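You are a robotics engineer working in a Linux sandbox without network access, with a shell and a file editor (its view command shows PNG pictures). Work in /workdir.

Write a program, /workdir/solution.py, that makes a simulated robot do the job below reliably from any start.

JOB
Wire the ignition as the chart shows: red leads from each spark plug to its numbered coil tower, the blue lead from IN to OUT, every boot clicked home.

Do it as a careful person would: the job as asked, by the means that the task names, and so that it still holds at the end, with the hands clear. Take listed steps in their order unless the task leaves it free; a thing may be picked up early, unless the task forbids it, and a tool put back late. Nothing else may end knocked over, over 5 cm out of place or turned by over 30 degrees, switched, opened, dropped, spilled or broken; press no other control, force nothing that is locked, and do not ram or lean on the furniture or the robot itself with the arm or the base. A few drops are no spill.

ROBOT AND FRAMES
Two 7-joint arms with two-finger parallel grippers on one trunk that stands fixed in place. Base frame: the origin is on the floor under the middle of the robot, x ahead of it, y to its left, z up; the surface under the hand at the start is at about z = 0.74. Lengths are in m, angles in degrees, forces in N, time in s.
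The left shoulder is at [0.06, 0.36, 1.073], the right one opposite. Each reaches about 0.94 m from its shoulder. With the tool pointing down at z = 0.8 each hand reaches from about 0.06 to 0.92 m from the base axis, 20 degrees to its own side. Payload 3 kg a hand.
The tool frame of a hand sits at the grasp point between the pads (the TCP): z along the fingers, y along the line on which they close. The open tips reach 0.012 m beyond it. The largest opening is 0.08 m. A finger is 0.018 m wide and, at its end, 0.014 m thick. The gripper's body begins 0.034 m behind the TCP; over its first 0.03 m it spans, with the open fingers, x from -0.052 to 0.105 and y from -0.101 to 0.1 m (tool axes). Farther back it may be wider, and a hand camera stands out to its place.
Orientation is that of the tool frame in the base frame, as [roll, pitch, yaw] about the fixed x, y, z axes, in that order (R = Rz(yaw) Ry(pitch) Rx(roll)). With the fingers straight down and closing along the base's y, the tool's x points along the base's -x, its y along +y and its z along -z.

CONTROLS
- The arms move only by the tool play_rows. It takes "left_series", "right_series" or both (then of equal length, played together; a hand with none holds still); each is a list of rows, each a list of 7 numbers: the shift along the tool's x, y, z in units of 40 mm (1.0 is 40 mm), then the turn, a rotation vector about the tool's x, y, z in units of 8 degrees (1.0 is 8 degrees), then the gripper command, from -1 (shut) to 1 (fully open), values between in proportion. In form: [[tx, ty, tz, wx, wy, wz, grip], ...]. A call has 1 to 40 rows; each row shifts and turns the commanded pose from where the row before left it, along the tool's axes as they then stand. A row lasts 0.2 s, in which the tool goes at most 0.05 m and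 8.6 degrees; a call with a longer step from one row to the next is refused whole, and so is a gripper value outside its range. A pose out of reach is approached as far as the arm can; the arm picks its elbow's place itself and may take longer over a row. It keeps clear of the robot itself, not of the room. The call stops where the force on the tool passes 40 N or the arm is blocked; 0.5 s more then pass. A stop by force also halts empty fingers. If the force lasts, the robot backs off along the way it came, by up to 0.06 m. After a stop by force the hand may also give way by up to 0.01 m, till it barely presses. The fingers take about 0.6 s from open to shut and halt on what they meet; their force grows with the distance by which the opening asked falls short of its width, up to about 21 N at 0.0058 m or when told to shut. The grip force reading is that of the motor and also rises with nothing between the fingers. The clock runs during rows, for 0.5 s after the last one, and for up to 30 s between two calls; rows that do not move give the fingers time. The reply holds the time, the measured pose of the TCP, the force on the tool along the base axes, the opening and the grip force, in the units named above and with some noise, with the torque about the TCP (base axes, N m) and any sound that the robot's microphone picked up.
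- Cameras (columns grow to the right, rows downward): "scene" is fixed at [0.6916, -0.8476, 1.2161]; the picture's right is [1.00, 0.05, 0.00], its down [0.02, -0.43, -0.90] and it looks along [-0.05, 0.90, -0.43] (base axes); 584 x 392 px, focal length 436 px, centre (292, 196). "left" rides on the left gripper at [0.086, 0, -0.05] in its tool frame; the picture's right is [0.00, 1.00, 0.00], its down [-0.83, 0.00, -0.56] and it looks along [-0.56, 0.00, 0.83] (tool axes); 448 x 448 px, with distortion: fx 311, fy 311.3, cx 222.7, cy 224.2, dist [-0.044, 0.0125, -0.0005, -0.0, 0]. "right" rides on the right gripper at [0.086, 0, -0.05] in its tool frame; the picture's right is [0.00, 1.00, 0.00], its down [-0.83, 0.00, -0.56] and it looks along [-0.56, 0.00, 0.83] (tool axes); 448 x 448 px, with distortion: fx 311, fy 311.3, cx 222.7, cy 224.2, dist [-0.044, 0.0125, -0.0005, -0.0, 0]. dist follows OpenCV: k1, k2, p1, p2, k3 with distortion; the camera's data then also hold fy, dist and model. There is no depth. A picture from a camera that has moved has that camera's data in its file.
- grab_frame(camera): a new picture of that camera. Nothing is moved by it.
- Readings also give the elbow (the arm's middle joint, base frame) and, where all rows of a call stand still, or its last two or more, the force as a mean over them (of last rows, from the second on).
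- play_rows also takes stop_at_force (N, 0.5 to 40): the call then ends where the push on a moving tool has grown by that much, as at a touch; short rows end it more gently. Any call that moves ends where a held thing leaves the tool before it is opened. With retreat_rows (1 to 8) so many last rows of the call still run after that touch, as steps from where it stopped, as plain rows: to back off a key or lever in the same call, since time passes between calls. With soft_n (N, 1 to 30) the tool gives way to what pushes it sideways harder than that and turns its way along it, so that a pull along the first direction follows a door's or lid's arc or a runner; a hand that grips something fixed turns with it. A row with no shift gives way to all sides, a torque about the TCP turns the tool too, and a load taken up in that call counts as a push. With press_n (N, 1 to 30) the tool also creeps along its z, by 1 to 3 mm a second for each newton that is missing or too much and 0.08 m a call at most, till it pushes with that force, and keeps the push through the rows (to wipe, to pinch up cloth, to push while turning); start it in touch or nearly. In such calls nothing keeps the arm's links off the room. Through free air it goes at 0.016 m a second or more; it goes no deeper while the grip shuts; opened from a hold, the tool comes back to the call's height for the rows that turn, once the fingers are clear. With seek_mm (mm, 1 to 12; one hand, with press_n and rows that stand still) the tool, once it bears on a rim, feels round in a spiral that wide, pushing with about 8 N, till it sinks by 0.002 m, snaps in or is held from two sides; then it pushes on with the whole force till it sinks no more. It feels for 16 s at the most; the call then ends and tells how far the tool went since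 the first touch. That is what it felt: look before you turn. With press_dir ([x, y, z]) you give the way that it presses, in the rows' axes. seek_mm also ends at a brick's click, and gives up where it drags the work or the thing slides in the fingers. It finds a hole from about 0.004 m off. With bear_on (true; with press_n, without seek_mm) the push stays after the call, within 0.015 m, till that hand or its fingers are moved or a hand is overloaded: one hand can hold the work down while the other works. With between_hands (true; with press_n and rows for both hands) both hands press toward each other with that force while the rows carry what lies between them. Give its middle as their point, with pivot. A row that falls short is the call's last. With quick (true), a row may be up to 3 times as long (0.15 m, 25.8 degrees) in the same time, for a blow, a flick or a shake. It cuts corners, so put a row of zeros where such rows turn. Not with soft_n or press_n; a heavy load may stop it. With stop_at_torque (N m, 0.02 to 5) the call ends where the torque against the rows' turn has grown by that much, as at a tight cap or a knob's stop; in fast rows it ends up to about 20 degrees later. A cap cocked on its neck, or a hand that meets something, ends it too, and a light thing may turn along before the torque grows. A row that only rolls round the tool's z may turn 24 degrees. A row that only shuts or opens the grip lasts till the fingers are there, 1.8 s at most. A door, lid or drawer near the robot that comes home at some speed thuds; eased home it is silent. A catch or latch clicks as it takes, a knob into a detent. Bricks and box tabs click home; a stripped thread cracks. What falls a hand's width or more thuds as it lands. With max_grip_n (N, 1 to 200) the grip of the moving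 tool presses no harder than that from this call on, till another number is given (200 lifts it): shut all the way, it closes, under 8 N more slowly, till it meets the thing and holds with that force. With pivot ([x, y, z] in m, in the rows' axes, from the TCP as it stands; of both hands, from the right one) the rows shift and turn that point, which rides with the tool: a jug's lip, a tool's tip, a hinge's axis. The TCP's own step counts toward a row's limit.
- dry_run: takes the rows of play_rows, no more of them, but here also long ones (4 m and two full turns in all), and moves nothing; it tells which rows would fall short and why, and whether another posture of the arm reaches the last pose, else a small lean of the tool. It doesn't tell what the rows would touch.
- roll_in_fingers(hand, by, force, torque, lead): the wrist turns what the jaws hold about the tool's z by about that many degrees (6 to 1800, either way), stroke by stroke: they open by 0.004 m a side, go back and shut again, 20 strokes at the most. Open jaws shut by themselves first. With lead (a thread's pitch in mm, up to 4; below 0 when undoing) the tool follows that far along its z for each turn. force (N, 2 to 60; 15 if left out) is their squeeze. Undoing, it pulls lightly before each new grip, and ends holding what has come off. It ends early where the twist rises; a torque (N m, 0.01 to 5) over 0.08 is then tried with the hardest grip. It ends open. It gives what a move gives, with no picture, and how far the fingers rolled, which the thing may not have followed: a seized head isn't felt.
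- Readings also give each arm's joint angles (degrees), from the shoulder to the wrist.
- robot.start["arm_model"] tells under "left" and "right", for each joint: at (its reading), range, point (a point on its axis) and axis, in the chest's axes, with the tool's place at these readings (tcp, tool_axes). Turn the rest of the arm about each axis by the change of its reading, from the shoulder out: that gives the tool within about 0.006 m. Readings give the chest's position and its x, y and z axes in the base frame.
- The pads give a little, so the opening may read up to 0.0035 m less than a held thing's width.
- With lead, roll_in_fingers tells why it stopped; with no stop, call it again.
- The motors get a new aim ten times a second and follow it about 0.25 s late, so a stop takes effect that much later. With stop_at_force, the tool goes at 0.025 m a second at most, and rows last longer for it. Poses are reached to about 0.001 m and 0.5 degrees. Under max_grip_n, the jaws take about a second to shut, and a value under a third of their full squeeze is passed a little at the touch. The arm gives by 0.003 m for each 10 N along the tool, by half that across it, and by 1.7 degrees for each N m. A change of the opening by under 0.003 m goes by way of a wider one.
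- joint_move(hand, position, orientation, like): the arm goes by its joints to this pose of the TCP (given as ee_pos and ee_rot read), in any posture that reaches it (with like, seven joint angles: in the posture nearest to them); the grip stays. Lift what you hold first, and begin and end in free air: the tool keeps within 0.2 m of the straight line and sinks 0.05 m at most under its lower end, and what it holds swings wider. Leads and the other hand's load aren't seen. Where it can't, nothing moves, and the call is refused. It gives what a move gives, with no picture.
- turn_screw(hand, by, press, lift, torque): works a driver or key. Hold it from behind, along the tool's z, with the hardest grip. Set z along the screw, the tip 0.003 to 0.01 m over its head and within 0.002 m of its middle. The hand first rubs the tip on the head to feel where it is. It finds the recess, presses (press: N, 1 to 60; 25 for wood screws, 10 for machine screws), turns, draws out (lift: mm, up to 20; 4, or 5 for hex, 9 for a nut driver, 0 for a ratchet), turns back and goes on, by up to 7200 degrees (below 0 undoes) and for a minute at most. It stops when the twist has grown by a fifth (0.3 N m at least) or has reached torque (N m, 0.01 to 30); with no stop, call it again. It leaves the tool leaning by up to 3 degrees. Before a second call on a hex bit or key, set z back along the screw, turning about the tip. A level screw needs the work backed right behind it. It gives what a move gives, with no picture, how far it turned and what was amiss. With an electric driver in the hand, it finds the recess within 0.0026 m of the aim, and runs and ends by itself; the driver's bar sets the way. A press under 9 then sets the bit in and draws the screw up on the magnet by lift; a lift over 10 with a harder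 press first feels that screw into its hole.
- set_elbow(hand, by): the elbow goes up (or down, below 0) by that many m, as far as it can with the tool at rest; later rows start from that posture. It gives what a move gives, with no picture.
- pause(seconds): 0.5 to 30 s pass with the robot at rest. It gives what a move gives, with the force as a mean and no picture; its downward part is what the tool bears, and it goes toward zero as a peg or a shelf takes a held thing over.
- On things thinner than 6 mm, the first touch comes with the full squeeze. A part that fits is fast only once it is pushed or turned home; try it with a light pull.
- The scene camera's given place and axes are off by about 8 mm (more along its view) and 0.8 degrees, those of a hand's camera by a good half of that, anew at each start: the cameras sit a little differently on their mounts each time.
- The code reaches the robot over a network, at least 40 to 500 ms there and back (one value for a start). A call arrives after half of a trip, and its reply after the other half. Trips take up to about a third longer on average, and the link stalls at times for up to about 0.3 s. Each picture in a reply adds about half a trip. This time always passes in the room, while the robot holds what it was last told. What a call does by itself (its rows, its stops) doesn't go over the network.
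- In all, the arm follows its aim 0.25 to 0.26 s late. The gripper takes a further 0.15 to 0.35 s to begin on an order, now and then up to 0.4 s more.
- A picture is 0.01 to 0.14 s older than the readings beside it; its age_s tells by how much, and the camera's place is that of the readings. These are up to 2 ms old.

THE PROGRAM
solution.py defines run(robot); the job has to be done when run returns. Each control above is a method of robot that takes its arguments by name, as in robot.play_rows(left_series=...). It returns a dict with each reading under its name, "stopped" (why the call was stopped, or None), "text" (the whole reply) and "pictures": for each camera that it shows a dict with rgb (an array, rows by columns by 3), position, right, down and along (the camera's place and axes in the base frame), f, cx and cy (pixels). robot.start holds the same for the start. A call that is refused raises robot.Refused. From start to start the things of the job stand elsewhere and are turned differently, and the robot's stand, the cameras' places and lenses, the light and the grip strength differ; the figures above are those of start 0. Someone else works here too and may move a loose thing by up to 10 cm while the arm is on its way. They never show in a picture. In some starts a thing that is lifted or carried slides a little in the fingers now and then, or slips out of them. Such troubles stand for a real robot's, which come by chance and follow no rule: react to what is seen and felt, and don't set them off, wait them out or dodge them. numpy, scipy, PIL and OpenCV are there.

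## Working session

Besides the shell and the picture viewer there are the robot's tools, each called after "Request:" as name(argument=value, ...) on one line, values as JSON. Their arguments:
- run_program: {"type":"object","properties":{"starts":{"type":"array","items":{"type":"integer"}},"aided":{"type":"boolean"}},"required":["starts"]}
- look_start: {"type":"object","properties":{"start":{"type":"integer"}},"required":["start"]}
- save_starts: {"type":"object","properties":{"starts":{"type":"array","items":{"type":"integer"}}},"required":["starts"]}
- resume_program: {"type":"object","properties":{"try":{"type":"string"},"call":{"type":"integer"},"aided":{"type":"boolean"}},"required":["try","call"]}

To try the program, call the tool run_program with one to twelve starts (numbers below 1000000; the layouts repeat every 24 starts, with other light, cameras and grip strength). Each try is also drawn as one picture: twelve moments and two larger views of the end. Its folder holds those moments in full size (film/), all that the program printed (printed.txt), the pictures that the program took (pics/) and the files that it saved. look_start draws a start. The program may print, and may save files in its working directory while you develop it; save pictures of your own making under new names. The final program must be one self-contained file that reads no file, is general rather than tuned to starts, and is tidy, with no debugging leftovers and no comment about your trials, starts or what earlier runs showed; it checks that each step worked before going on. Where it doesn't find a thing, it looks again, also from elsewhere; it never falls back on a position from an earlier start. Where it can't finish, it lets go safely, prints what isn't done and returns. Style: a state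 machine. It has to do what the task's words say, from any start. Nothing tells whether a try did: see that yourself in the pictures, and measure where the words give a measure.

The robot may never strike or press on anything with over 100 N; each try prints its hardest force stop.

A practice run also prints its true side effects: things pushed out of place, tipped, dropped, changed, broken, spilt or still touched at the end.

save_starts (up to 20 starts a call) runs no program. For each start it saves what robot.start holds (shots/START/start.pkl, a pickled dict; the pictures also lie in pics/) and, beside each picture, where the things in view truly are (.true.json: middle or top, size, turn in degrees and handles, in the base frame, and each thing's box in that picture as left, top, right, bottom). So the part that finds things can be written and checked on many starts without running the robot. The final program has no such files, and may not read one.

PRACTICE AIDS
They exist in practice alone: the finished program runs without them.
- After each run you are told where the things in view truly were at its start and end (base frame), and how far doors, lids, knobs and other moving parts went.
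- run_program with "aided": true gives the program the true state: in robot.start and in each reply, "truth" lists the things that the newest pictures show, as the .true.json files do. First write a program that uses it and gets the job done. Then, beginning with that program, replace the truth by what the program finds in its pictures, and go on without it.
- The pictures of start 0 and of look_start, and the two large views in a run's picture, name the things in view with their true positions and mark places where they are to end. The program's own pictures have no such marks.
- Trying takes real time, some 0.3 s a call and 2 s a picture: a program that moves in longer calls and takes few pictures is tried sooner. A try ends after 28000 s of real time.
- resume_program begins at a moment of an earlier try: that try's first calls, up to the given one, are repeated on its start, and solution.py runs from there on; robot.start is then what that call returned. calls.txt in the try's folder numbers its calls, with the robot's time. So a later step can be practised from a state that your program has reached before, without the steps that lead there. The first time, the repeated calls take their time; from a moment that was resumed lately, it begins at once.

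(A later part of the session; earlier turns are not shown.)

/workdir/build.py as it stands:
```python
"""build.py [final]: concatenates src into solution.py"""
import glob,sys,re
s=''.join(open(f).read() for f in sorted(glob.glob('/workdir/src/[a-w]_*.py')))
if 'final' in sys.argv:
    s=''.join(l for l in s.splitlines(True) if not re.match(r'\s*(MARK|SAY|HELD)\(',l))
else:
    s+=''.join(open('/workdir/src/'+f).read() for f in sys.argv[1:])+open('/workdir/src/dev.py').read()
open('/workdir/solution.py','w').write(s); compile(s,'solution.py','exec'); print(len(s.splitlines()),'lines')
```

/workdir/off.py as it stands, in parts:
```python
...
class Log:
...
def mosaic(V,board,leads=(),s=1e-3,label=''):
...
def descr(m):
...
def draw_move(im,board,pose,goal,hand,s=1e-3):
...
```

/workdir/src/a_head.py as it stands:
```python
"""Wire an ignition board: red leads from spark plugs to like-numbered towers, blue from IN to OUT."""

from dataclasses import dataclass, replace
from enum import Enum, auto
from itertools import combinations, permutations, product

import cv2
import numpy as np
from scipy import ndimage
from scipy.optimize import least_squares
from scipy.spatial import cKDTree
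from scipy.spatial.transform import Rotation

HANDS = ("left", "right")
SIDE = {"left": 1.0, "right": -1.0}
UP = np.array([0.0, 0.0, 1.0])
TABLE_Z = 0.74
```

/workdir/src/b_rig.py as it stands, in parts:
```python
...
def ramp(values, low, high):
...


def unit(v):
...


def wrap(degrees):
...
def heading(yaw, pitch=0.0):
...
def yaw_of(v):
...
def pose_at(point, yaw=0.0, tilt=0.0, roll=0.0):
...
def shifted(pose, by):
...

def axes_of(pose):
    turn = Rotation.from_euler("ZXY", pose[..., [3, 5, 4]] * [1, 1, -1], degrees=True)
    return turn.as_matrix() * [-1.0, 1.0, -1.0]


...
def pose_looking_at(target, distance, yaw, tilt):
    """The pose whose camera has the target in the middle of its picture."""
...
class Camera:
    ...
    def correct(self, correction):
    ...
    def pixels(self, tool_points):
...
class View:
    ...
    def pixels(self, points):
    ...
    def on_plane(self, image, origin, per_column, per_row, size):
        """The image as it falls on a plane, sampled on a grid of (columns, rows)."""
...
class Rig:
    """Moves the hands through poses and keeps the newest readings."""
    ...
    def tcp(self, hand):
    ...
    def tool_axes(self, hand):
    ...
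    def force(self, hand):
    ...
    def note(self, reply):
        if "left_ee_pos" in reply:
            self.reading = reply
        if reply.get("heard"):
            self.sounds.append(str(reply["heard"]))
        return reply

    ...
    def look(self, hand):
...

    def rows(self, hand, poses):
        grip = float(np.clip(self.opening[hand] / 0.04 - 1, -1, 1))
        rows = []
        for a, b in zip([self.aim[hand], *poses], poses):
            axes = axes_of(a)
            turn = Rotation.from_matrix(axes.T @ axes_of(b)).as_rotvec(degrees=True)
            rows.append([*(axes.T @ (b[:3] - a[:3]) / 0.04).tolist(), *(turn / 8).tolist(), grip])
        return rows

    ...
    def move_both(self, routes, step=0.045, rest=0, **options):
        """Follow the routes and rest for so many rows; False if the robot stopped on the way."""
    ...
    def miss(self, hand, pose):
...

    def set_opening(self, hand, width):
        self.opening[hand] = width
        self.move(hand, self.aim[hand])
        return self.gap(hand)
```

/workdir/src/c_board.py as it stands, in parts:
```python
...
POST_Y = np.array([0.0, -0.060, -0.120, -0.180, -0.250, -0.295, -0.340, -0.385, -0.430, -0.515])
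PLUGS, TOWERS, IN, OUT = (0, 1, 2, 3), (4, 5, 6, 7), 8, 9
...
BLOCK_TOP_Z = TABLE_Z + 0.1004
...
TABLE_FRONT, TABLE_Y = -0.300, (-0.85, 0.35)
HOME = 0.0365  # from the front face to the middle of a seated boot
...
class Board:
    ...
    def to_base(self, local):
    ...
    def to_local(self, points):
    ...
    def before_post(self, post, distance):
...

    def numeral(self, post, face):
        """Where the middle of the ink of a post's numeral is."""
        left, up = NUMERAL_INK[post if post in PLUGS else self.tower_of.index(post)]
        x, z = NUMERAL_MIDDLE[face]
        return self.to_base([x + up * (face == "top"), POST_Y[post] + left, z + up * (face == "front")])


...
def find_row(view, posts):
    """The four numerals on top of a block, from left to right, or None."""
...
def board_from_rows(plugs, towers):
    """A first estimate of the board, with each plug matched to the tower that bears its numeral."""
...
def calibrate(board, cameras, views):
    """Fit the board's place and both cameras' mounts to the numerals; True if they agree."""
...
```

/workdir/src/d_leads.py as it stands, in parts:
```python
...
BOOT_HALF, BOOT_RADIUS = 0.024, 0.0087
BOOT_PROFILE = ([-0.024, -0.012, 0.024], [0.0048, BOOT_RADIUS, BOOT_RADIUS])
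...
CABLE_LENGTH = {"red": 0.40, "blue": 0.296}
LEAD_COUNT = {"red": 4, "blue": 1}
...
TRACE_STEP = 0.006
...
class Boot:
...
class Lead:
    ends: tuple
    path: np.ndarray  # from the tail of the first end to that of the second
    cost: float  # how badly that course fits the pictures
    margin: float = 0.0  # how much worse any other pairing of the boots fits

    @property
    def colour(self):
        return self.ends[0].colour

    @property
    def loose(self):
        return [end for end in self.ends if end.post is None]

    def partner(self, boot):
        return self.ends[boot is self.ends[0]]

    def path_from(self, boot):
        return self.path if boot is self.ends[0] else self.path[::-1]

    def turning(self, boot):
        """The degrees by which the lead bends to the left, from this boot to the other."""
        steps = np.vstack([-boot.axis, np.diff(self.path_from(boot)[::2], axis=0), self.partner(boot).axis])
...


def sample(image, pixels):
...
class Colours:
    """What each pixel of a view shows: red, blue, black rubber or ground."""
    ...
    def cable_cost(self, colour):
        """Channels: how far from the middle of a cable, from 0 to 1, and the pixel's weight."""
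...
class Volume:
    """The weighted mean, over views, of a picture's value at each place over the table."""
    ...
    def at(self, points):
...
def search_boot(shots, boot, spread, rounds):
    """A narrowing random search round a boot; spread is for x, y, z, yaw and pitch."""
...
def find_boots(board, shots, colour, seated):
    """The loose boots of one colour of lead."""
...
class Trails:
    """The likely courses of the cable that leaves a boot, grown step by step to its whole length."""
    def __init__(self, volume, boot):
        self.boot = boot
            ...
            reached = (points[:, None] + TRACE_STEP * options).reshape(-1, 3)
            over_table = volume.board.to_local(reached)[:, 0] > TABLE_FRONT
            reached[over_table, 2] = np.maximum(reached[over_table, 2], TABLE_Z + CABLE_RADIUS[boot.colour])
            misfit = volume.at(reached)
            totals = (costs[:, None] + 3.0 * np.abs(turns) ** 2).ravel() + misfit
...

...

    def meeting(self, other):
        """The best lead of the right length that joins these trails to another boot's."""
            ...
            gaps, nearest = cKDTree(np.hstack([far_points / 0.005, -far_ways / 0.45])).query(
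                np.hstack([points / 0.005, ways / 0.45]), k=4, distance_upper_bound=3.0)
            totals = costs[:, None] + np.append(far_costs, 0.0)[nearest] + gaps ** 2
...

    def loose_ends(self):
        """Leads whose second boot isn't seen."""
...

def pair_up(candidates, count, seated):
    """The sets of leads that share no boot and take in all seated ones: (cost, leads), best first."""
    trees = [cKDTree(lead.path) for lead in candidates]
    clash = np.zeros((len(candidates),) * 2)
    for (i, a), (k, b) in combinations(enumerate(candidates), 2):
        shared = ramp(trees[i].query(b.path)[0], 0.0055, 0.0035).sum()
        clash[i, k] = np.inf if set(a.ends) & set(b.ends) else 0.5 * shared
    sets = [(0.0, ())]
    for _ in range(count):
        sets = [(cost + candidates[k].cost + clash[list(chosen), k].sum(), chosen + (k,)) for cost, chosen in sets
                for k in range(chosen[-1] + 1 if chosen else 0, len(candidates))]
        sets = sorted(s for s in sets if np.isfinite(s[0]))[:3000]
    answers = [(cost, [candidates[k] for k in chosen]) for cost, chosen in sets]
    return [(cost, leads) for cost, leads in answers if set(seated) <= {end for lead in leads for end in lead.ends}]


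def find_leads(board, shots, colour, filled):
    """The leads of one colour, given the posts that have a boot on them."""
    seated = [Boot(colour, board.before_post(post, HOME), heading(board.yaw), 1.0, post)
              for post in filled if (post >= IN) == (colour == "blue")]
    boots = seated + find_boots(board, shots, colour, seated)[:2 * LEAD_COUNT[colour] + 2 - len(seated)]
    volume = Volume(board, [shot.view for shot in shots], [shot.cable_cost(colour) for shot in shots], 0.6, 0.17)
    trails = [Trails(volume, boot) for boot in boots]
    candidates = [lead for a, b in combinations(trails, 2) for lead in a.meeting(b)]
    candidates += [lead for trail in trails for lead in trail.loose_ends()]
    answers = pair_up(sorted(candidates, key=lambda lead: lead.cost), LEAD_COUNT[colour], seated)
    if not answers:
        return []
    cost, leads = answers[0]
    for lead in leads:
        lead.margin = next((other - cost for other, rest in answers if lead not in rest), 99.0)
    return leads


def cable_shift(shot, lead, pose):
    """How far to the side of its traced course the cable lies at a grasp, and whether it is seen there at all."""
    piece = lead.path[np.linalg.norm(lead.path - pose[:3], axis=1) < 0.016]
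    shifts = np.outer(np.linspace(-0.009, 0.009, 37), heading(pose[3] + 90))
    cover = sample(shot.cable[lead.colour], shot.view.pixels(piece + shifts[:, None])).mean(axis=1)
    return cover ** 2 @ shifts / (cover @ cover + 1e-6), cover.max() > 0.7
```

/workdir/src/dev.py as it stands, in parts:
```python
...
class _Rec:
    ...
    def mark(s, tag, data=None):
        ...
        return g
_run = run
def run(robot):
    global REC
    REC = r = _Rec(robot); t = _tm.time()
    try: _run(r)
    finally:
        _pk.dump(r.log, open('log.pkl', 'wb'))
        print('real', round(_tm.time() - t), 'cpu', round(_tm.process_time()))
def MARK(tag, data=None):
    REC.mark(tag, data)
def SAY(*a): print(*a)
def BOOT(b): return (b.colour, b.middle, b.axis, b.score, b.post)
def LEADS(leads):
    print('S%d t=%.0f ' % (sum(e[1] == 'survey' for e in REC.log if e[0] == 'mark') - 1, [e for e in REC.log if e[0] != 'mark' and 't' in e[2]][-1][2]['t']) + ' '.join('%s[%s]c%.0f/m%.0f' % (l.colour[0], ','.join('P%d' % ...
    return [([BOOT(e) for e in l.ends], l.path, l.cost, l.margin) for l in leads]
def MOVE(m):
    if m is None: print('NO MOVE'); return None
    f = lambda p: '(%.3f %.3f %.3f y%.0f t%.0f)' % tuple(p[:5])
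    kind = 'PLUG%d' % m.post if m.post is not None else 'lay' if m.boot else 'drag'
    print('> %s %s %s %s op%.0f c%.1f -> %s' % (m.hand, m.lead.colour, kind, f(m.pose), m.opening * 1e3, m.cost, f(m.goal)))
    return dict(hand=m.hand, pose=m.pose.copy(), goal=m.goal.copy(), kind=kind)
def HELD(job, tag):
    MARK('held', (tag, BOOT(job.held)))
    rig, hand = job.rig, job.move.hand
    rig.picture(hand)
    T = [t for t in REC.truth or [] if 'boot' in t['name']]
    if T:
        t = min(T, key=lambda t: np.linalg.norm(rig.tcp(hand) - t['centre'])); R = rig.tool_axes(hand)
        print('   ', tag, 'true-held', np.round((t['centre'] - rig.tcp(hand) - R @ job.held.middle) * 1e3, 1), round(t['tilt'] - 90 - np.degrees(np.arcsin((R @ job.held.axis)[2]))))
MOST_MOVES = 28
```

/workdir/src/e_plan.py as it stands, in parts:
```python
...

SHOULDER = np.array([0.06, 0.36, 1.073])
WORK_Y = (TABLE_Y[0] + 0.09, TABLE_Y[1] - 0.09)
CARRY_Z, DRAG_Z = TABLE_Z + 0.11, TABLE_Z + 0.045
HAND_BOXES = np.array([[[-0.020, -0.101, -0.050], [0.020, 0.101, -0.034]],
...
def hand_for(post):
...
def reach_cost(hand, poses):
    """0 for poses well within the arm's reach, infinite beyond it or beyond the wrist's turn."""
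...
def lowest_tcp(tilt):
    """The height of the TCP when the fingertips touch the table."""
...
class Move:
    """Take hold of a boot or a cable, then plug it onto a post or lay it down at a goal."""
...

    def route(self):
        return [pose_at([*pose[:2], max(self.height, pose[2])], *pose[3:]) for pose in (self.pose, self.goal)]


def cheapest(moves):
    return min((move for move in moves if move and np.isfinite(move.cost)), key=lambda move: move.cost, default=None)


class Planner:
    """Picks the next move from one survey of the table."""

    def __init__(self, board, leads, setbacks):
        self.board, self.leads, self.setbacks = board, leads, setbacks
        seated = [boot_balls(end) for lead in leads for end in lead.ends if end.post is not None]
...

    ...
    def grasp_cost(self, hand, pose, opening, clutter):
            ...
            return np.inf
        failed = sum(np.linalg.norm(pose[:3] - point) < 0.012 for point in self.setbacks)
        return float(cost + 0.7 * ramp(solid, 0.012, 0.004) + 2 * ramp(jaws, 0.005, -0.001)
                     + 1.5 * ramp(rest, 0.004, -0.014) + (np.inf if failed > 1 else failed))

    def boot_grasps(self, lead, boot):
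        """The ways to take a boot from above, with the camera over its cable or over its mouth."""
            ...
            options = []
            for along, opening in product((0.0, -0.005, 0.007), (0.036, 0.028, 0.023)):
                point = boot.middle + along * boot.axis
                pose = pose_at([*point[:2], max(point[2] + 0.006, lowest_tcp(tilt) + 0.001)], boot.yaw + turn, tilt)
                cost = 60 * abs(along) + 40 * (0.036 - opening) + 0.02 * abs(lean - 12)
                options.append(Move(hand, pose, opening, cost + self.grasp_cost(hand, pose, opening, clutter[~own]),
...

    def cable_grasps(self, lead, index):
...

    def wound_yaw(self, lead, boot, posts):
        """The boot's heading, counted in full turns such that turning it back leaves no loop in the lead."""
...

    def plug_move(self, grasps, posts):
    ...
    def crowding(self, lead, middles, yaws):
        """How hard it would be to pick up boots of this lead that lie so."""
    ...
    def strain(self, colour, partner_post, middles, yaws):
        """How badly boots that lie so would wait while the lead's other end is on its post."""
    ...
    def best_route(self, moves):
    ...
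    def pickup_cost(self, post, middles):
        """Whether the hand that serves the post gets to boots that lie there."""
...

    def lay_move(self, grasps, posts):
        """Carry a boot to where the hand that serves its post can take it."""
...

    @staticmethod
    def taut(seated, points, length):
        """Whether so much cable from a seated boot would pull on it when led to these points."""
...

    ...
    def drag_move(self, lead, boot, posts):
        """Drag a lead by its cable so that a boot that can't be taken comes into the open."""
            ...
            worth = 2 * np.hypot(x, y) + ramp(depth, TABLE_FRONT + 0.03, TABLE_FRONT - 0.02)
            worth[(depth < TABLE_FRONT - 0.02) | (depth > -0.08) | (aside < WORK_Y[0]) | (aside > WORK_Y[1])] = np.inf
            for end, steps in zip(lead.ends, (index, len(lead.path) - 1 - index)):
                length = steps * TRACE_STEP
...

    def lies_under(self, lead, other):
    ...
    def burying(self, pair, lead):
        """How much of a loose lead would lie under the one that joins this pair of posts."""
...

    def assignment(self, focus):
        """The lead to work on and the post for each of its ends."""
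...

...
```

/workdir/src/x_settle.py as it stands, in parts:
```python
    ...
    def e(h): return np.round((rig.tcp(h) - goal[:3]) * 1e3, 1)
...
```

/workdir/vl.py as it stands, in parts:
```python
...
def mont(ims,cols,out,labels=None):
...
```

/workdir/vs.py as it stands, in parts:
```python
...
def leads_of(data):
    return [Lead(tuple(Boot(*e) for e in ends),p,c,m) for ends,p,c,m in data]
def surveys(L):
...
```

```bash
cd /workdir && cp -r src /tmp/src_008 && python - <<'EOF'
import re
def sub(f,a,b,n=1):
    s=open(f).read(); assert s.count(a)>=1,(f,a); open(f,'w').write(s.replace(a,b) if n==0 else s.replace(a,b,n))
def between(f,a,b,new):
    s=open(f).read(); i=s.index(a); k=s.index(b,i) if b else len(s); open(f,'w').write(s[:i]+new+s[k:])
f='src/a_head.py'
sub(f,'TABLE_Z = 0.74\n','SHOULDER = np.array([0.06, 0.36, 1.073])\nTABLE_Z = 0.74\n')
f='src/b_rig.py'
sub(f,'self.sounds.append(str(reply["heard"]))','self.sounds += str(reply["heard"]).replace(",", " ").split()')
between(f,'    def rows(self, hand, poses):','        rows = []','''    def rows(self, hand, poses):
        grip = self.opening[hand] / 0.04 - 1
''')
between(f,'    def set_opening(',None,'''    def swing(self, hand, pose):
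        """Go to a pose in free air by the joints, which also brings the arm back to its natural posture."""
        bearing = float(yaw_of(pose[:3] - SHOULDER * [1, SIDE[hand], 1]))
        posture = [-SIDE[hand] * bearing, 20.0, 0.0, 110.0, 0.0, 45.0, SIDE[hand] * float(pose[3] - bearing)]
        angles = Rotation.from_matrix(axes_of(pose)).as_euler("xyz", degrees=True)
        try:
            self.note(self.robot.joint_move(hand=hand, position=pose[:3].tolist(), orientation=angles.tolist(),
                                            like=posture))
        except self.robot.Refused as refusal:
            SAY('  REFUSED', hand, np.round(pose, 2), str(refusal)[:150])
            return self.move(hand, pose)
        self.aim[hand] = pose
        arrived = self.miss(hand, pose) < 0.01
        if not arrived:
            self.aim[hand] = self.pose(hand)
        return arrived

    def settle_at(self, hand, pose):
        """Take out what is left between a pose and the reading."""
        for _ in range(3):
            if np.linalg.norm(self.tcp(hand) - pose[:3]) > 0.0007:
                self.aim[hand] = self.pose(hand)
                self.move(hand, pose, step=0.005, rest=1)

    def set_opening(self, hand, *widths):
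        rows = []
        for width in widths:
            self.opening[hand] = width
            rows += self.rows(hand, [self.aim[hand]])
        self.note(self.robot.play_rows(**{hand + "_series": rows}))
''')
f='src/c_board.py'
sub(f,'''    def numeral(self, post, face):''','''    def mate(self, post):
        return next(a + b - post for a, b in self.pairs() if post in (a, b))

    def numeral(self, post, face):''')
f='src/d_leads.py'
sub(f,'''    margin: float = 0.0  # how much worse any other pairing of the boots fits
''','')
sub(f,'''            over_table = volume.board.to_local(reached)[:, 0] > TABLE_FRONT
''','''            hanging = reached[:, 2] < TABLE_Z - 0.018
            over_table = (volume.board.to_local(reached)[:, 0] > TABLE_FRONT) & (reached[:, 2] > TABLE_Z - 0.008)
''')
sub(f,'misfit = volume.at(reached)','misfit = np.where(hanging, 0.3, volume.at(reached))')
between(f,'def pair_up(','def cable_shift','''def pair_up(candidates, count, seated):
    """The best set of leads that share no boot and take in all the seated ones."""
    trees = [cKDTree(lead.path) for lead in candidates]
    clash = np.zeros((len(candidates),) * 2)
    for (i, a), (k, b) in combinations(enumerate(candidates), 2):
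        shared = ramp(trees[i].query(b.path)[0], 0.0055, 0.0035).sum()
        clash[i, k] = np.inf if set(a.ends) & set(b.ends) else 0.5 * shared
    sets, answers = [(0.0, ())], []
    for missing in reversed(range(count)):
        sets = [(cost + candidates[k].cost + clash[list(chosen), k].sum(), chosen + (k,)) for cost, chosen in sets
                for k in range(chosen[-1] + 1 if chosen else 0, len(candidates))]
        sets = sorted(s for s in sets if np.isfinite(s[0]))[:3000]
        answers += [(cost + 48 * missing, chosen) for cost, chosen in sets]
    for _, chosen in sorted(answers):
        if set(seated) <= {end for k in chosen for end in candidates[k].ends}:
            return [candidates[k] for k in chosen]
    return []


def seated_boot(board, post):
    return Boot("red" if post < IN else "blue", board.before_post(post, HOME), heading(board.yaw), 1.0, post)


def is_filled(board, shots, post):
    """Whether a cable of the right colour leaves the place where a seated boot ends."""
    boot = seated_boot(board, post)
    stub = boot.tail - np.outer([0.005, 0.008, 0.011], boot.axis)
    cable, seen = sum(sample(np.dstack([shot.cable[boot.colour], shot.valid]), shot.view.pixels(stub)).sum(axis=0)
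                      for shot in shots)
    return cable > 0.65 * seen


def find_leads(board, shots, colour, filled):
    """The leads of one colour, given the posts that have a boot on them."""
    seated = [boot for boot in (seated_boot(board, post) for post in sorted(filled)) if boot.colour == colour]
    boots = seated + find_boots(board, shots, colour, seated)[:2 * LEAD_COUNT[colour] + 2 - len(seated)]
    volume = Volume(board, [shot.view for shot in shots], [shot.cable_cost(colour) for shot in shots], 0.6, 0.17)
    trails = [Trails(volume, boot) for boot in boots]
    candidates = [lead for trail in trails for lead in trail.loose_ends()]
    for a, b in combinations(trails, 2):
        if b.boot.post is None:
            candidates += a.meeting(b, 3.0)
        elif b.boot.post == board.mate(a.boot.post):
            candidates += [replace(lead, cost=min(lead.cost, 22.0)) for lead in a.meeting(b, np.inf)]
    return pair_up(sorted(candidates, key=lambda lead: lead.cost), LEAD_COUNT[colour], seated)


def boot_in_fingers(shot, tcp, axes, expected):
    """A held boot, in the tool's frame, from a picture taken along the line on which the fingers close."""
    pixel, corner = 0.0005, np.array([-0.052, 0.0, -0.046])
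    grid = (tcp + axes @ corner, axes[:, 0] * pixel, axes[:, 2] * pixel, (209, 209))
    layers = shot.view.on_plane(shot.rubber[expected.colour], *grid)
    x, z = np.meshgrid(corner[0] + pixel * np.arange(209), corner[2] + pixel * np.arange(209))
    open_view = (((np.abs(x) > 0.0115) | (z > 0.018)) & (z > -0.022)).astype(np.float32)
    evidence = (layers[..., 0] + layers[..., 1] - layers[..., 2]) * open_view
    u, v = np.meshgrid(*[pixel * np.arange(-64, 65)] * 2)
    middles = np.dstack([x, 0 * x, z])[64:-64, 64:-64]
    strayed = np.linalg.norm(middles - expected.middle, axis=-1)
    fits = []
    for turn in range(-60, 61):
        axis = Rotation.from_euler("y", turn, degrees=True).apply(expected.axis)
        along, across = u * axis[0] + v * axis[2], u * axis[2] - v * axis[0]
        inward = np.minimum(BOOT_HALF - np.abs(along), np.interp(along, *BOOT_PROFILE) - np.abs(across))
        shape = ramp(inward, -pixel, pixel)
        stencil = shape - 0.5 * (1 - shape) * ramp(inward, -0.004, -0.003)
        match, most = (cv2.matchTemplate(*pair, cv2.TM_CCORR) for pair in ((evidence, stencil), (open_view, abs(stencil))))
        scores = match / most - 5.0 * strayed - 0.001 * abs(turn)
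        best = np.unravel_index(np.argmax(scores), scores.shape)
        fits.append(Boot(expected.colour, middles[best], axis, float(scores[best])))
    return max(fits, key=lambda boot: boot.score)


''')
sub(f,'def meeting(self, other):','def meeting(self, other, reach):')
sub(f,'distance_upper_bound=3.0','distance_upper_bound=reach')

f='src/e_plan.py'
sub(f,'SHOULDER = np.array([0.06, 0.36, 1.073])\n','')
between(f,'    def route(self):','def cheapest','''    def route(self):
        heights = (min(self.height, CARRY_Z), self.height)
        return [lifted(pose, height) for pose, height in zip((self.pose, self.goal), heights)]


''')
sub('src/b_rig.py','def axes_of(pose):','''def lifted(pose, height):
    return shifted(pose, UP * max(height - pose[2], 0.0))


def axes_of(pose):''')
sub(f,'''    def __init__(self, board, leads, setbacks):
        self.board, self.leads, self.setbacks = board, leads, setbacks''','''    def __init__(self, board, leads, tried):
        self.board, self.leads, self.tried = board, leads, tried''')
sub(f,'''        failed = sum(np.linalg.norm(pose[:3] - point) < 0.012 for point in self.setbacks)''','''        repeats = sum(np.linalg.norm(pose[:3] - point) < 0.012 for point in self.tried)''')
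sub(f,'(np.inf if failed > 1 else failed)','(np.inf if repeats > 2 else repeats)')
sub(f,'product((0.0, -0.005, 0.007), (0.036, 0.028, 0.023))','product((-0.002, -0.007, 0.001), (0.036, 0.028, 0.023))')
sub(f,'cost = 60 * abs(along) +','cost = 80 * abs(along + 0.002) +')
sub(f,'''    def wound_yaw(''','''    def seated_grasp(self, lead, boot):
        pose = pose_at(boot.middle - 0.002 * boot.axis + 0.005 * UP, boot.yaw, 14.0)
        return Move(hand_for(boot.post), pose, 0.03, 0.0, lead, boot)

    def wound_yaw(''')
between(f,'    def lay_move(','    @staticmethod\n    def taut','''    def lay_move(self, lead, boot, grasps, posts):
        """Carry a boot, held by itself or by its cable, to where the hand that serves its post can take it."""
        x, y, yaws = (grid.ravel() for grid in np.meshgrid(
            TABLE_FRONT + np.array([0.04, 0.055, 0.07, 0.09, 0.115, 0.14, 0.17]),
            np.arange(*WORK_Y, 0.02), np.arange(-90, 91, 15) + self.board.yaw))
        spots = self.board.to_base(np.column_stack([x, y, np.full(len(x), TABLE_Z + BOOT_RADIUS)]))
        partner = lead.partner(boot)
        worth = (self.crowding(lead, spots, yaws) + self.strain(lead.colour, posts[partner], spots, yaws)
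                 + self.pickup_cost(posts[boot], spots) + np.linalg.norm(spots - boot.middle, axis=1))
        wound, path = self.wound_yaw(lead, boot, posts), lead.path_from(boot)
        moves = []
        for grasp, loop in product(grasps, (-360, 0, 360)):
            if grasp.boot:
                cable, overhang, bend = 0.0, 0.0, 0.0
                tilt = grasp.pose[4] - np.cos(np.radians(grasp.pose[3] - boot.yaw)) * boot.pitch
            else:
                index = cKDTree(path).query(grasp.pose[:3])[1]
                cable = index * TRACE_STEP
                overhang = 0.85 * cable + BOOT_HALF
                bend, tilt = wrap(yaw_of(path[max(index - 5, 0)] - path[index]) - boot.yaw), grasp.pose[4]
            goals = pose_at(spots - overhang * heading(yaws), grasp.pose[3] + yaws - wound - bend + loop,
                            np.clip(tilt, -25, 23))
            goals[:, 2] = lowest_tcp(goals[0, 4]) + (0.002 if grasp.boot else 0.004)
            height = max(CARRY_Z, TABLE_Z + overhang + 0.03)
            costs = grasp.cost + worth + 10 * cable + reach_cost(grasp.hand, goals) + 2.5 * (loop != 0)
            costs[self.board.to_local(goals[:, :3])[:, 0] < TABLE_FRONT + 0.02] = np.inf
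            if partner.post is not None:
                behind = goals[:, :3] - (0.02 if cable else BOOT_HALF + 0.03) * heading(yaws)
                behind[:, 2] = height
                costs[self.taut(partner, behind, CABLE_LENGTH[lead.colour] - cable - 0.025)] = np.inf
            moves += [replace(grasp, goal=goals[k], cost=costs[k], height=height) for k in np.argsort(costs)[:8]]
        return self.best_route(moves)

    def hoist_move(self, lead, boot, posts, length):
        """Lift a boot that can't be taken by the cable within so much of it."""
        indices = list(range(len(lead.path)))[::1 if boot is lead.ends[0] else -1]
        grasps = []
        for index in indices[3:int(length / TRACE_STEP)]:
            if len(grasps) < 12:
                grasps += self.cable_grasps(lead, index)
        return self.lay_move(lead, boot, grasps, posts)

''')
sub(f,'''            worth[(depth < TABLE_FRONT - 0.02) | (depth > -0.08) | (aside < WORK_Y[0]) | (aside > WORK_Y[1])] = np.inf
''','''            front = TABLE_FRONT + (-0.02 if len(lead.loose) == 2 else 0.02)
            worth[(depth < front) | (depth > -0.08) | (aside < WORK_Y[0]) | (aside > WORK_Y[1])] = np.inf
            worth[np.hypot(x, y) < 0.04] = np.inf
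''')
between(f,'    def assignment(',None,'''    def assignments(self, focus):
        """The leads to work on, the best first, with the post for each of their ends."""
        taken = {end.post for lead in self.leads for end in lead.ends}
        waiting = [lead for lead in self.leads if len(lead.loose) == 2]
        options = []
        for lead in self.leads:
            if len(lead.loose) == 1:
                seated = lead.partner(lead.loose[0])
                options.append((-10.0, lead, {seated: seated.post, lead.loose[0]: self.board.mate(seated.post)}))
        for lead, pair in product(waiting, self.board.pairs()):
            if taken & set(pair) or (pair[0] == IN) != (lead.colour == "blue"):
                continue
            cost = sum(1.5 * self.lies_under(lead, other) + self.burying(pair, other)
                       for other in waiting if other is not lead)
            cost += abs(self.board.to_local(lead.path)[:, 1].mean() - POST_Y[list(pair)].mean())
            cost += ramp(CABLE_LENGTH[lead.colour] - np.ptp(POST_Y[list(pair)]), 0.21, 0.28)  # its loop takes room
            if focus and focus[0] == pair and cKDTree(lead.path).query(focus[1])[0] < 0.05:
                cost -= 5
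            ends = lead.ends if lead.turning(lead.ends[0]) > 0 else lead.ends[::-1]
            options.append((cost, lead, dict(zip(ends, pair))))
        return [option[1:] for option in sorted(options, key=lambda option: option[0])]

    def freeing_move(self, lead, boot, posts):
        """Bring a boot that can't be taken into the open."""
        over_edge = self.board.to_local(boot.middle)[0] < TABLE_FRONT
        return (self.hoist_move(lead, boot, posts, 0.24 if over_edge else 0.07 * (boot.score > 0))
                or self.drag_move(lead, boot, posts))

    def next_move(self, lead, posts, laid_out):
        """Plug a boot in if the lead lies well for it, else bring the lead into a better position."""
        wanted = {posts[boot] for boot in lead.loose}
        if any(end.post in wanted for other in self.leads for end in other.ends):
            wrong = lead.partner(lead.loose[0])
            return self.lay_move(lead, wrong, [self.seated_grasp(lead, wrong)], posts) if lead.loose[0].score else None
        grasps = {boot: self.boot_grasps(lead, boot) for boot in lead.loose}
        plugs = {boot: self.plug_move(grasps[boot], posts) for boot in lead.loose}
        strains = {boot: float(self.strain(lead.colour, posts[lead.partner(boot)], boot.middle, boot.yaw))
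                   for boot in lead.loose}
        for boot in lead.loose:
            move = None if grasps[boot] else self.freeing_move(lead, boot, posts)
            if move:
                return move
        waiting = min(lead.loose, key=strains.get)
        if len(lead.loose) == 1 and plugs[waiting]:
            return plugs[waiting]
        if all(plugs.values()) and (laid_out or strains[waiting] < 1.5):
            return plugs[lead.partner(waiting)]
        for boot in sorted(lead.loose, key=lambda end: (bool(plugs[end]), -strains[end])):
            move = self.lay_move(lead, boot, grasps[boot], posts) or self.freeing_move(lead, boot, posts)
            if move:
                return move
        return None
''')
EOF
cat > src/g_job.py <<'EOF'


# ----------------------------------------------------------------------------- the job

CLEAR_Z = TABLE_Z + 0.17
HOVER = 0.06
STAND_OFF = HOME + 0.028  # the mouth is then clear of the post's tip
MOST_MOVES = 70


class State(Enum):
    FIND_BOARD = auto()
    SURVEY = auto()
    PLAN = auto()
    APPROACH = auto()
    GRASP = auto()
    PULL_OFF = auto()
    LAY_DOWN = auto()
    INSPECT = auto()
    INSERT = auto()
    PUSH = auto()
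    TUG = auto()
    PUSH_FROM_BEHIND = auto()
    LET_GO = auto()
    FINISH = auto()
    DONE = auto()


class Job:
    """One method for each state; each returns the next state."""

    def __init__(self, robot):
        self.rig = Rig(robot)
        self.board = None
        self.leads = []
        self.filled, self.clicked = set(), set()
        self.tried = []  # where the fingers have been since the last click
        self.vain_looks = 0
        self.focus = None  # the pair of posts in work, and where its lead was last held
        self.laid_out = False
        self.moves_made = 0
        self.move = None
        self.held = None  # the boot between the fingers, in the tool's frame
        self.misses = 0

    def park(self, hand):
        pose = pose_at([0.47, 0.46 * SIDE[hand], 1.02])
        if self.rig.miss(hand, pose) > 0.01:
            self.rig.swing(hand, pose)

    def look_at(self, hand, target, distance, yaw, tilt):
        self.rig.move(hand, pose_looking_at(target, distance, yaw * SIDE[hand], tilt), rest=2)
        return self.rig.look(hand)

    def look_again(self, state):
        self.vain_looks += 1
        return state if self.vain_looks < 5 else State.FINISH

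    def find_board(self):
        """Read the numerals on both blocks, and fit the board and the cameras' mounts to them."""
        MARK('board')
        views, rows, farther = [], {}, 0.015 * self.vain_looks
        for hand, posts in (("right", TOWERS), ("left", PLUGS)):
            self.park(OTHER[hand])
            for x, y in product((0.83, 0.73), (0.12, 0.22, 0.0)):
                views.append(self.look_at(hand, np.array([x, y * SIDE[hand], BLOCK_TOP_Z]), 0.26 + farther, 0, 0))
                rows[hand] = find_row(views[-1], posts)
                if rows[hand]:
                    break
            else:
                return self.look_again(State.FIND_BOARD)
            middle = np.mean([numeral.point for numeral in rows[hand]], axis=0) - [0.012, 0, 0]
            views += [self.look_at(hand, middle, distance + farther, yaw, tilt)
                      for distance, yaw, tilt in ((0.23, -40, 12), (0.21, 0, 30), (0.23, 35, 14))]
        self.board = board_from_rows(rows["left"], rows["right"])
        if not (self.board and calibrate(self.board, list(self.rig.cameras.values()), views)):
            for camera in self.rig.cameras.values():
                camera.correct(np.zeros(6))
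            return self.look_again(State.FIND_BOARD)
        self.vain_looks = 0
        MARK('calibrated', CALIBRATED(self))
        return State.SURVEY

    def survey(self):
        """Look over the table with both hands' cameras: which posts are filled, and how do the leads lie?"""
        MARK('survey')
        rig, board = self.rig, self.board
        aside = 0.03 * (-1) ** self.vain_looks * min(self.vain_looks, 2)
        stations = [{hand: pose_looking_at(board.to_base([-0.155, y + aside - 0.48 * (hand == "right"), TABLE_Z]),
                                           0.38, board.yaw, tilt + 3 * self.vain_looks) for hand in HANDS}
                    for y, tilt in ((0.17, -22), (0.05, 4), (-0.07, -22), (-0.19, 4))]
        if rig.tcp("left")[1] + rig.tcp("right")[1] < 0:
            stations.reverse()
        if self.move:
            rig.swing(self.move.hand, stations[0][self.move.hand])
        shots = []
        for station in stations:
            rig.opening = dict.fromkeys(HANDS, 0.08)
            rig.move_both({hand: [pose] for hand, pose in station.items()}, rest=2)
            shots += [Colours(rig.look(hand), board) for hand in HANDS]
        self.filled = {post for post in range(len(POST_Y)) if is_filled(board, shots, post)}
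        if rig.sounds.count("pop") > len(self.clicked - self.filled):
            self.clicked.clear()  # some boot came loose but still sits on its post
        self.clicked &= self.filled
        SAY('  heard', rig.sounds)
        rig.sounds.clear()
        self.leads = [lead for colour in LEAD_COUNT for lead in find_leads(board, shots, colour, self.filled)]
        MARK('leads', LEADS(self.leads))
        return State.PLAN

    def choose_move(self):
        planner = Planner(self.board, self.leads, self.tried)
        for lead in self.leads:
            for end in lead.ends:
                if end.post in self.filled - self.clicked:
                    grasp = planner.seated_grasp(lead, end)
                    return replace(grasp, post=end.post, goal=grasp.pose)
        for lead, posts in planner.assignments(self.focus):
            pair = tuple(sorted(posts.values()))
            self.laid_out &= bool(self.focus) and self.focus[0] == pair
            move = planner.next_move(lead, posts, self.laid_out)
            if move:
                self.focus = (pair, move.pose[:3])
                return move
        return None

    def plan(self):
        if len(self.clicked) == len(POST_Y) or self.moves_made >= MOST_MOVES:
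            return State.FINISH
        self.move = self.choose_move()
        MARK('move', MOVE(self.move))
        if not self.move:
            self.tried.clear()
            return self.look_again(State.SURVEY)
        self.moves_made += 1
        self.vain_looks = self.misses = 0
        self.tried.append(self.move.pose[:3])
        return State.APPROACH

    def approach(self):
        """Hover over the grasp and see that the thing is still there."""
        rig, move = self.rig, self.move
        self.park(OTHER[move.hand])
        rig.opening[move.hand] = move.opening
        hover = shifted(move.pose, HOVER * UP)
        if not (rig.swing(move.hand, lifted(hover, CLEAR_Z)) and rig.move(move.hand, hover, step=0.03, rest=2)):
            return self.setback("no way there")
        if move.boot and move.boot.post is not None:
            return State.GRASP
        MARK('hover')
        shot = Colours(rig.look(move.hand), self.board)
        if move.boot:
            boot = search_boot([shot], move.boot, [0.002, 0.002, 0.0, 5.0, 0.0], 6)
            shift, turn, seen = boot.middle - move.boot.middle, wrap(boot.yaw - move.boot.yaw), boot.score > 0.45
        else:
            (shift, seen), turn = cable_shift(shot, move.lead, move.pose), 0.0
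        SAY('  hover', np.round(shift * 1e3, 1), round(turn), seen, move.boot and round(boot.score, 2))
        if not seen or np.linalg.norm(shift) > 0.009 or abs(turn) > 15:
            return self.setback("not where it was")
        across = heading(move.pose[3] + 90)
        move.pose = move.pose + pose_at(across * (shift @ across), turn)
        return State.GRASP

    def setback(self, reason):
        print(f"{self.move.hand} hand, {self.move.lead.colour} lead: {reason}; looking again")
        return State.LET_GO

    def holding(self):
        gap = self.rig.gap(self.move.hand)
        return 0.0145 < gap < 0.02 if self.move.boot else 0.0015 < gap < 0.01

    def grasp(self):
        rig, move = self.rig, self.move
        rig.move(move.hand, move.pose, step=0.005, rest=1, stop_at_force=6)
        SAY('  down', np.round((rig.pose(move.hand) - move.pose) * [1e3, 1e3, 1e3, 1, 1, 1], 1), rig.force(move.hand))
        if rig.tcp(move.hand)[2] > move.pose[2] + 0.0035:
            return self.setback("something is in the fingers' way")
        rig.set_opening(move.hand, 0.015 if move.boot else 0.004, 0.0)
        SAY('  gap', rig.gap(move.hand), rig.reading[move.hand + '_grasp_force'], rig.force(move.hand))
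        if not self.holding():
            return self.setback("missed")
        seated = move.boot and move.boot.post is not None
        if move.post is None:
            return State.PULL_OFF if seated else State.LAY_DOWN
        axes = rig.tool_axes(move.hand)
        self.held = Boot(move.boot.colour, (move.boot.middle - rig.tcp(move.hand)) @ axes * [1, 0, 1],
                         unit(move.boot.axis @ axes * [1, 0, 1]))
        return State.PUSH if seated else State.INSPECT

    def pull_off(self):
        """Take a boot off a post where it doesn't belong."""
        move = self.move
        move.pose = shifted(move.pose, -0.04 * heading(self.board.yaw))
        pulled = self.rig.move(move.hand, move.pose, step=0.003, stop_at_force=25)
        return State.LAY_DOWN if pulled and self.holding() else self.setback("it didn't come off")

    def lay_down(self):
        rig, move = self.rig, self.move
        carried = rig.move(move.hand, *move.route(), shifted(move.goal, 0.035 * UP), step=0.025)
        if not self.holding():
            return self.setback("it slipped out")
        here = rig.aim[move.hand]
        rig.move(move.hand, pose_at([*here[:2], move.goal[2]], *here[3:]), step=0.005, stop_at_force=4)
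        SAY('  laid', carried, np.round((rig.tcp(move.hand) - move.goal[:3]) * 1e3))
        self.focus, self.laid_out = (self.focus[0], rig.tcp(move.hand)), self.laid_out or bool(move.boot)
        return State.LET_GO if carried else self.setback("it caught on something")

    def put_back(self, reason):
        move = self.move
        print(f"{move.hand} hand, {move.lead.colour} lead: {reason}; putting it back")
        move.pose, move.goal = self.rig.aim[move.hand], shifted(move.pose, 0.002 * UP)
        return State.LAY_DOWN

    def facing_post(self, distance, tilt=None):
        """The pose that holds the boot's mouth in line with its post, its middle so far from the board."""
        pose = pose_at(np.zeros(3), self.move.goal[3], self.move.goal[4] if tilt is None else tilt)
        socket = self.held.middle + 0.018 * self.held.axis
        return shifted(pose, self.board.before_post(self.move.post, distance - 0.018) - axes_of(pose) @ socket)

    def distance_left(self):
        """How far the held boot is from home."""
        return (self.facing_post(HOME)[:3] - self.rig.tcp(self.move.hand)) @ heading(self.board.yaw)

    def inspect(self):
        """Hold the boot up before its post, where the other hand's camera sees how it sits in the fingers."""
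        rig, move, board = self.rig, self.move, self.board
        hand, facing = move.hand, -np.sign(self.held.axis[0])
        place = board.to_base([-0.135, np.clip(POST_Y[move.post], -0.47, -0.02), CARRY_Z + 0.01])
        upright = pose_at(place, *move.goal[3:5])
        rig.move(hand, lifted(rig.aim[hand], CARRY_Z), upright, step=0.025)
        if not self.holding():
            return self.setback("it slipped out")
        watch = pose_looking_at(place, 0.29, board.yaw + 90 * SIDE[hand], 20)
        aside = shifted(watch, [-0.08, -0.2 * SIDE[hand], 0.0])
        rig.move_both({hand: [pose_at(place, *move.goal[3:5], -28 * SIDE[hand] * facing)],
                       OTHER[hand]: [aside, watch]}, rest=2)
        MARK('inspect', (hand, BOOT(self.held), rig.tcp(hand), rig.tool_axes(hand)))
        seen = boot_in_fingers(Colours(rig.look(OTHER[hand]), board), rig.tcp(hand), rig.tool_axes(hand), self.held)
        HELD(self, seen)
        rig.move_both({hand: [upright], OTHER[hand]: [aside]})
        if not self.holding():
            return self.setback("it slipped out")
        if seen.score > 0.5:
            self.held = seen
        leans = [lean for lean in range(5, 28)
                 if reach_cost(hand, self.facing_post(HOME - 0.005, facing * lean)) < np.inf]
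        lean = min(leans, key=lambda value: abs(value - self.held.pitch), default=np.inf)
        if abs(lean - self.held.pitch) > 10 or self.held.middle @ self.held.axis < -0.009:
            return self.put_back("it sits askew in the fingers")
        move.goal[4] = facing * lean
        return State.INSERT

    def insert(self):
        rig, hand = self.rig, self.move.hand
        before = self.facing_post(STAND_OFF)
        rig.move(hand, lifted(self.facing_post(STAND_OFF + 0.01), CARRY_Z - 0.015), before, step=0.02, rest=2)
        SAY('  pre', np.round((rig.pose(hand) - before) * [1e3, 1e3, 1e3, 1, 1, 1], 1))
        rig.settle_at(hand, before)
        SAY('  pre', np.round((rig.pose(hand) - before) * [1e3, 1e3, 1e3, 1, 1, 1], 1))
        if not self.holding():
            return self.setback("it slipped out")
        rig.move(hand, self.facing_post(HOME), step=0.002, stop_at_force=6)
        SAY('  in', round(self.distance_left() * 1e3, 1), rig.force(hand), rig.sounds)
        if self.distance_left() < 0.009 or "snap" in rig.sounds:
            return State.PUSH
        rig.move(hand, self.facing_post(STAND_OFF + 0.01), step=0.008)
        self.misses += 1
        return State.INSPECT if self.misses < 3 else self.put_back("it doesn't find the post")

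    def push(self):
        rig, hand = self.rig, self.move.hand
        if "snap" not in rig.sounds:
            rig.move(hand, self.facing_post(HOME - 0.010), step=0.001, stop_at_force=24)
            SAY('  push', round(self.distance_left() * 1e3, 1), rig.force(hand), rig.sounds)
            rig.move(hand, rig.pose(hand), step=0.004)
        return self.home() if "snap" in rig.sounds else State.TUG

    def home(self):
        self.clicked.add(self.move.post)
        self.tried.clear()
        return State.LET_GO

    def tug(self):
        """No click was heard: a light pull tells whether the boot is fast."""
        rig, hand = self.rig, self.move.hand
        start = rig.aim[hand]
        gave = rig.move(hand, shifted(start, -0.007 * heading(self.board.yaw)), step=0.0004, stop_at_force=4.5)
        SAY('  tug', gave, np.round((rig.tcp(hand) - start[:3]) * 1e3, 1), rig.force(hand), rig.sounds)
        if not gave and "pop" not in rig.sounds and self.holding():
            return self.home()
        rig.move(hand, start, step=0.002, stop_at_force=10)
        return State.PUSH_FROM_BEHIND

    def push_from_behind(self):
        """With the fingers shut round the cable, push on the boot's end."""
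        rig, move = self.rig, self.move
        rig.set_opening(move.hand, 0.026)
        behind = pose_at(self.board.before_post(move.post, HOME + 0.038), *rig.aim[move.hand][3:5])
        rig.move(move.hand, behind, step=0.01)
        rig.set_opening(move.hand, 0.0)
        SAY('  behind', rig.gap(move.hand), rig.force(move.hand))
        rig.move(move.hand, shifted(behind, 0.02 * heading(self.board.yaw)), step=0.001, stop_at_force=28)
        SAY('  push2', np.round((rig.tcp(move.hand) - behind[:3]) * 1e3, 1), rig.gap(move.hand), rig.force(move.hand), rig.sounds)
        rig.move(move.hand, rig.pose(move.hand), step=0.004)
        return self.home() if "snap" in rig.sounds else self.setback("no click")

    def let_go(self):
        rig, hand = self.rig, self.move.hand
        here = rig.aim[hand]
        if rig.opening[hand] == 0.0:
            between_posts = self.board.to_local(here[:3])[0] > -0.08
            rig.set_opening(hand, min(rig.gap(hand) + 0.004, 0.028), 0.032 if between_posts else 0.048)
        rig.move(hand, shifted(here, 0.03 * UP), step=0.012)
        rig.move(hand, lifted(here, CLEAR_Z))
        return State.SURVEY

    def finish(self):
        for hand in sorted(HANDS, key=lambda name: -SIDE[name] * self.rig.tcp(name)[1]):
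            self.park(hand)
        names = [f"spark plug {number} to tower {number}" for number in range(1, 5)] + ["IN to OUT"]
        pairs = self.board.pairs() if self.board else [(None,)] * len(names)
        open_jobs = [name for name, pair in zip(names, pairs) if not self.clicked.issuperset(pair)]
        print("Not done: " + ", ".join(open_jobs) if open_jobs else "All five leads are wired and clicked home.")
        SAY('END filled', sorted(self.filled), 'clicked', sorted(self.clicked), 'moves', self.moves_made)
        return State.DONE


def run(robot):
    job, state = Job(robot), State.FIND_BOARD
    while state is not State.DONE:
        state = getattr(job, state.name.lower())()
EOF
python - <<'EOF'
s=open('/workdir/src/a_head.py').read()
s=s.replace('SIDE = {','OTHER = {"left": "right", "right": "left"}\nSIDE = {'); open('/workdir/src/a_head.py','w').write(s)
s=open('/workdir/src/dev.py').read()
s=s[:s.index('_run = run')]+'''_run = run
import builtins as _bi, traceback as _tb
_lines = []
def print(*a):
    _lines.append(' '.join(map(str, a)))
def run(robot):
    global REC
    REC = r = _Rec(robot); t = _tm.time()
    try: _run(r)
    except Exception:
        print(_tb.format_exc()); _bi.print(_tb.format_exc()[-600:])
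    finally:
        _pk.dump(r.log, open('log.pkl', 'wb')); open('say.txt', 'w').write('\\n'.join(_lines) + '\\n')
        _bi.print(_lines[-1][-150:], 'real', round(_tm.time() - t), 'cpu', round(_tm.process_time()))
def MARK(tag, data=None):
    REC.mark(tag, data)
def SAY(*a): print(*a)
def BOOT(b): return (b.colour, b.middle, b.axis, b.score, b.post)
def CALIBRATED(job):
    b = job.board
    return dict(board=(b.x, b.y, b.yaw, b.tower_of), **{h: c.correction for h, c in job.rig.cameras.items()})
def LEADS(leads):
    print('S%d t=%.0f #%d ' % (sum(e[1] == 'survey' for e in REC.log if e[0] == 'mark') - 1, [e for e in REC.log if e[0] != 'mark' and 't' in e[2]][-1][2]['t'], sum(e[0] != 'mark' for e in REC.log) - 1) + ' '.join('%s[%s]c%.0f' % (l.colour[0], ','.join('P%d' % e.post if e.post is not None else '%.2f' % e.score for e in l.ends), l.cost) for l in leads))
    return [([BOOT(e) for e in l.ends], l.path, l.cost, 0) for l in leads]
def MOVE(m):
    if m is None: print('NO MOVE'); return None
    f = lambda p: '(%.3f %.3f %.3f y%.0f t%.0f)' % tuple(p[:5])
    kind = 'PLUG%d' % m.post if m.post is not None else 'lay' if m.boot else 'drag' if abs(m.goal[2] - TABLE_Z - 0.017) < 1e-6 else 'hoist'
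    if m.boot and m.boot.post is not None: kind = 'RE' + kind
    print('> %s %s %s %s op%.0f c%.1f -> %s' % (m.hand, m.lead.colour, kind, f(m.pose), m.opening * 1e3, m.cost, f(m.goal)))
    return dict(hand=m.hand, pose=m.pose.copy(), goal=m.goal.copy(), kind=kind)
def HELD(job, seen):
    rig, hand = job.rig, job.move.hand
    R = rig.tool_axes(hand)
    s = '  inspect %.2f seen-held %s %.0f' % (seen.score, np.round((seen.middle - job.held.middle)[::2] * 1e3, 1), seen.pitch - job.held.pitch)
    T = [t for t in REC.truth or [] if 'boot' in t['name']]
    if T:
        t = min(T, key=lambda t: np.linalg.norm(rig.tcp(hand) - t['centre']))
        s += ' | true-seen %s %.0f' % (np.round(((t['centre'] - rig.tcp(hand)) @ R - seen.middle) * 1e3, 1), t['tilt'] - 90 - np.degrees(np.arcsin((R @ seen.axis)[2])))
    print(s)
MOST_MOVES = 32
'''
open('/workdir/src/dev.py','w').write(s)
s=open('/workdir/vs.py').read().replace('p,c,m) for','p,c) for'); open('/workdir/vs.py','w').write(s)
EOF
cat > t_re.py <<'EOF'
"""t_re.py run survey...: redo perception and planning on logged surveys"""
from vs import *
def redo(L,s,plan=True):
    V=L.views(s.g); t=time.time(); shots=[Colours(v,L.board) for v in V]
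    filled={p for p in range(10) if is_filled(L.board,shots,p)}
    leads=[l for c in ('red','blue') for l in find_leads(L.board,shots,c,filled)]; t1=time.time()
    print(' '.join('%s[%s]c%.0f' % (l.colour[0], ','.join('P%d' % e.post if e.post is not None else '%.2f' % e.score for e in l.ends), l.cost) for l in leads))
    P=Planner(L.board,leads,[]); m=None
    if plan:
        for lead,posts in P.assignments(None):
            m=P.next_move(lead,posts,False)
            if m: break
        print('  ',descr(m),'%.0fs %.0fs'%(t1-t,time.time()-t1))
    return V,leads,m
if __name__=='__main__':
    ims=[]
    for a in sys.argv[1:]:
        if '_' in a: L=Log(a); S=surveys(L); run=a; continue
        V,leads,m=redo(L,S[int(a)])
        im=mosaic(V,L.board,leads,s=0.002,label=run+' '+a)
        if m: draw_move(im,L.board,m.pose,m.goal,m.hand,s=0.002)
        ims.append(im)
    mont(ims,2,'v/a.png')
EOF
python build.py && python t_re.py 008_start4 0 11 12 13 14 15 008_start15 0 6 7 9
```

```text
1541 lines
r[0.98,0.93]c14 r[1.06,0.94]c14 r[0.85,0.85]c15 r[0.94,0.93]c17 b[0.96,0.90]c18
   right red PLUG5 (0.677 0.060 0.755 y67 t18) op36 c0.1 -> (0.796 -0.040 0.795 y0 t18) h0.85 7s 0s
r[P3,P5]c12 r[P4,0.78]c12 r[P2,P7]c13 r[0.95,0.92]c17 b[0.96,0.84]c18
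   left red drag (0.688 0.145 0.752 y0 t0) op20 c1.2 -> (0.602 0.190 0.756 y56 t0) h0.85 7s 1s
r[P3,P5]c11 r[P2,P7]c12 r[P4,0.67]c13 r[0.96,0.94]c18 b[0.95,0.91]c18
   left red drag (0.640 0.102 0.753 y-22 t0) op20 c1.2 -> (0.605 0.195 0.756 y65 t0) h0.85 8s 1s
r[P3,P5]c11 r[P2,P7]c12 r[0.97,0.96]c17 r[P4,0.00]c23 b[0.96,0.90]c18
   left red drag (0.530 0.041 0.752 y-54 t0) op20 c2.8 -> (0.640 0.104 0.756 y-86 t0) h0.92 7s 0s
r[P3,P5]c11 r[P2,P7]c12 r[0.95,0.93]c18 r[P4,0.00]c26 b[0.93,0.89]c19
   right red drag (0.570 0.009 0.778 y1 t0) op20 c4.1 -> (0.695 -0.141 0.757 y-24 t0) h0.79 7s 1s
r[P3,P5]c12 r[P2,P7]c13 r[0.96,0.94]c17 r[P4,0.00]c27 b[0.91,0.87]c19
   right red drag (0.569 0.005 0.780 y-0 t0) op20 c4.0 -> (0.694 -0.145 0.757 y-22 t0) h0.79 7s 1s
r[0.99,0.91]c14 r[0.96,0.94]c14 r[0.97,0.91]c15 r[0.69,0.57]c19 b[0.96,0.95]c11
   right red PLUG7 (0.664 -0.026 0.755 y76 t13) op36 c0.0 -> (0.796 -0.180 0.795 y0 t13) h0.85 7s 0s
r[P3,P5]c11 r[0.88,0.86]c13 r[0.96,0.94]c14 r[0.69,0.42]c15 b[P8,P9]c10
   right red drag (0.569 -0.164 0.755 y89 t0) op20 c2.5 -> (0.595 -0.120 0.756 y89 t0) h0.85 7s 0s
r[0.97,0.95]c13 r[P3,P5]c15 r[0.97,0.00]c23 r[0.69,0.00]c24 b[P8,P9]c10
   right red drag (0.537 0.097 0.752 y36 t0) op20 c0.5 -> (0.585 -0.117 0.756 y105 t0) h0.85 6s 0s
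r[P3,P5]c11 r[0.97,0.94]c14 r[0.93,0.61]c14 r[0.69,0.00]c23 b[P8,P9]c10
   left red PLUG2 (0.533 -0.082 0.755 y-165 t13) op36 c0.0 -> (0.796 0.085 0.795 y0 t13) h0.85 6s 0s
```

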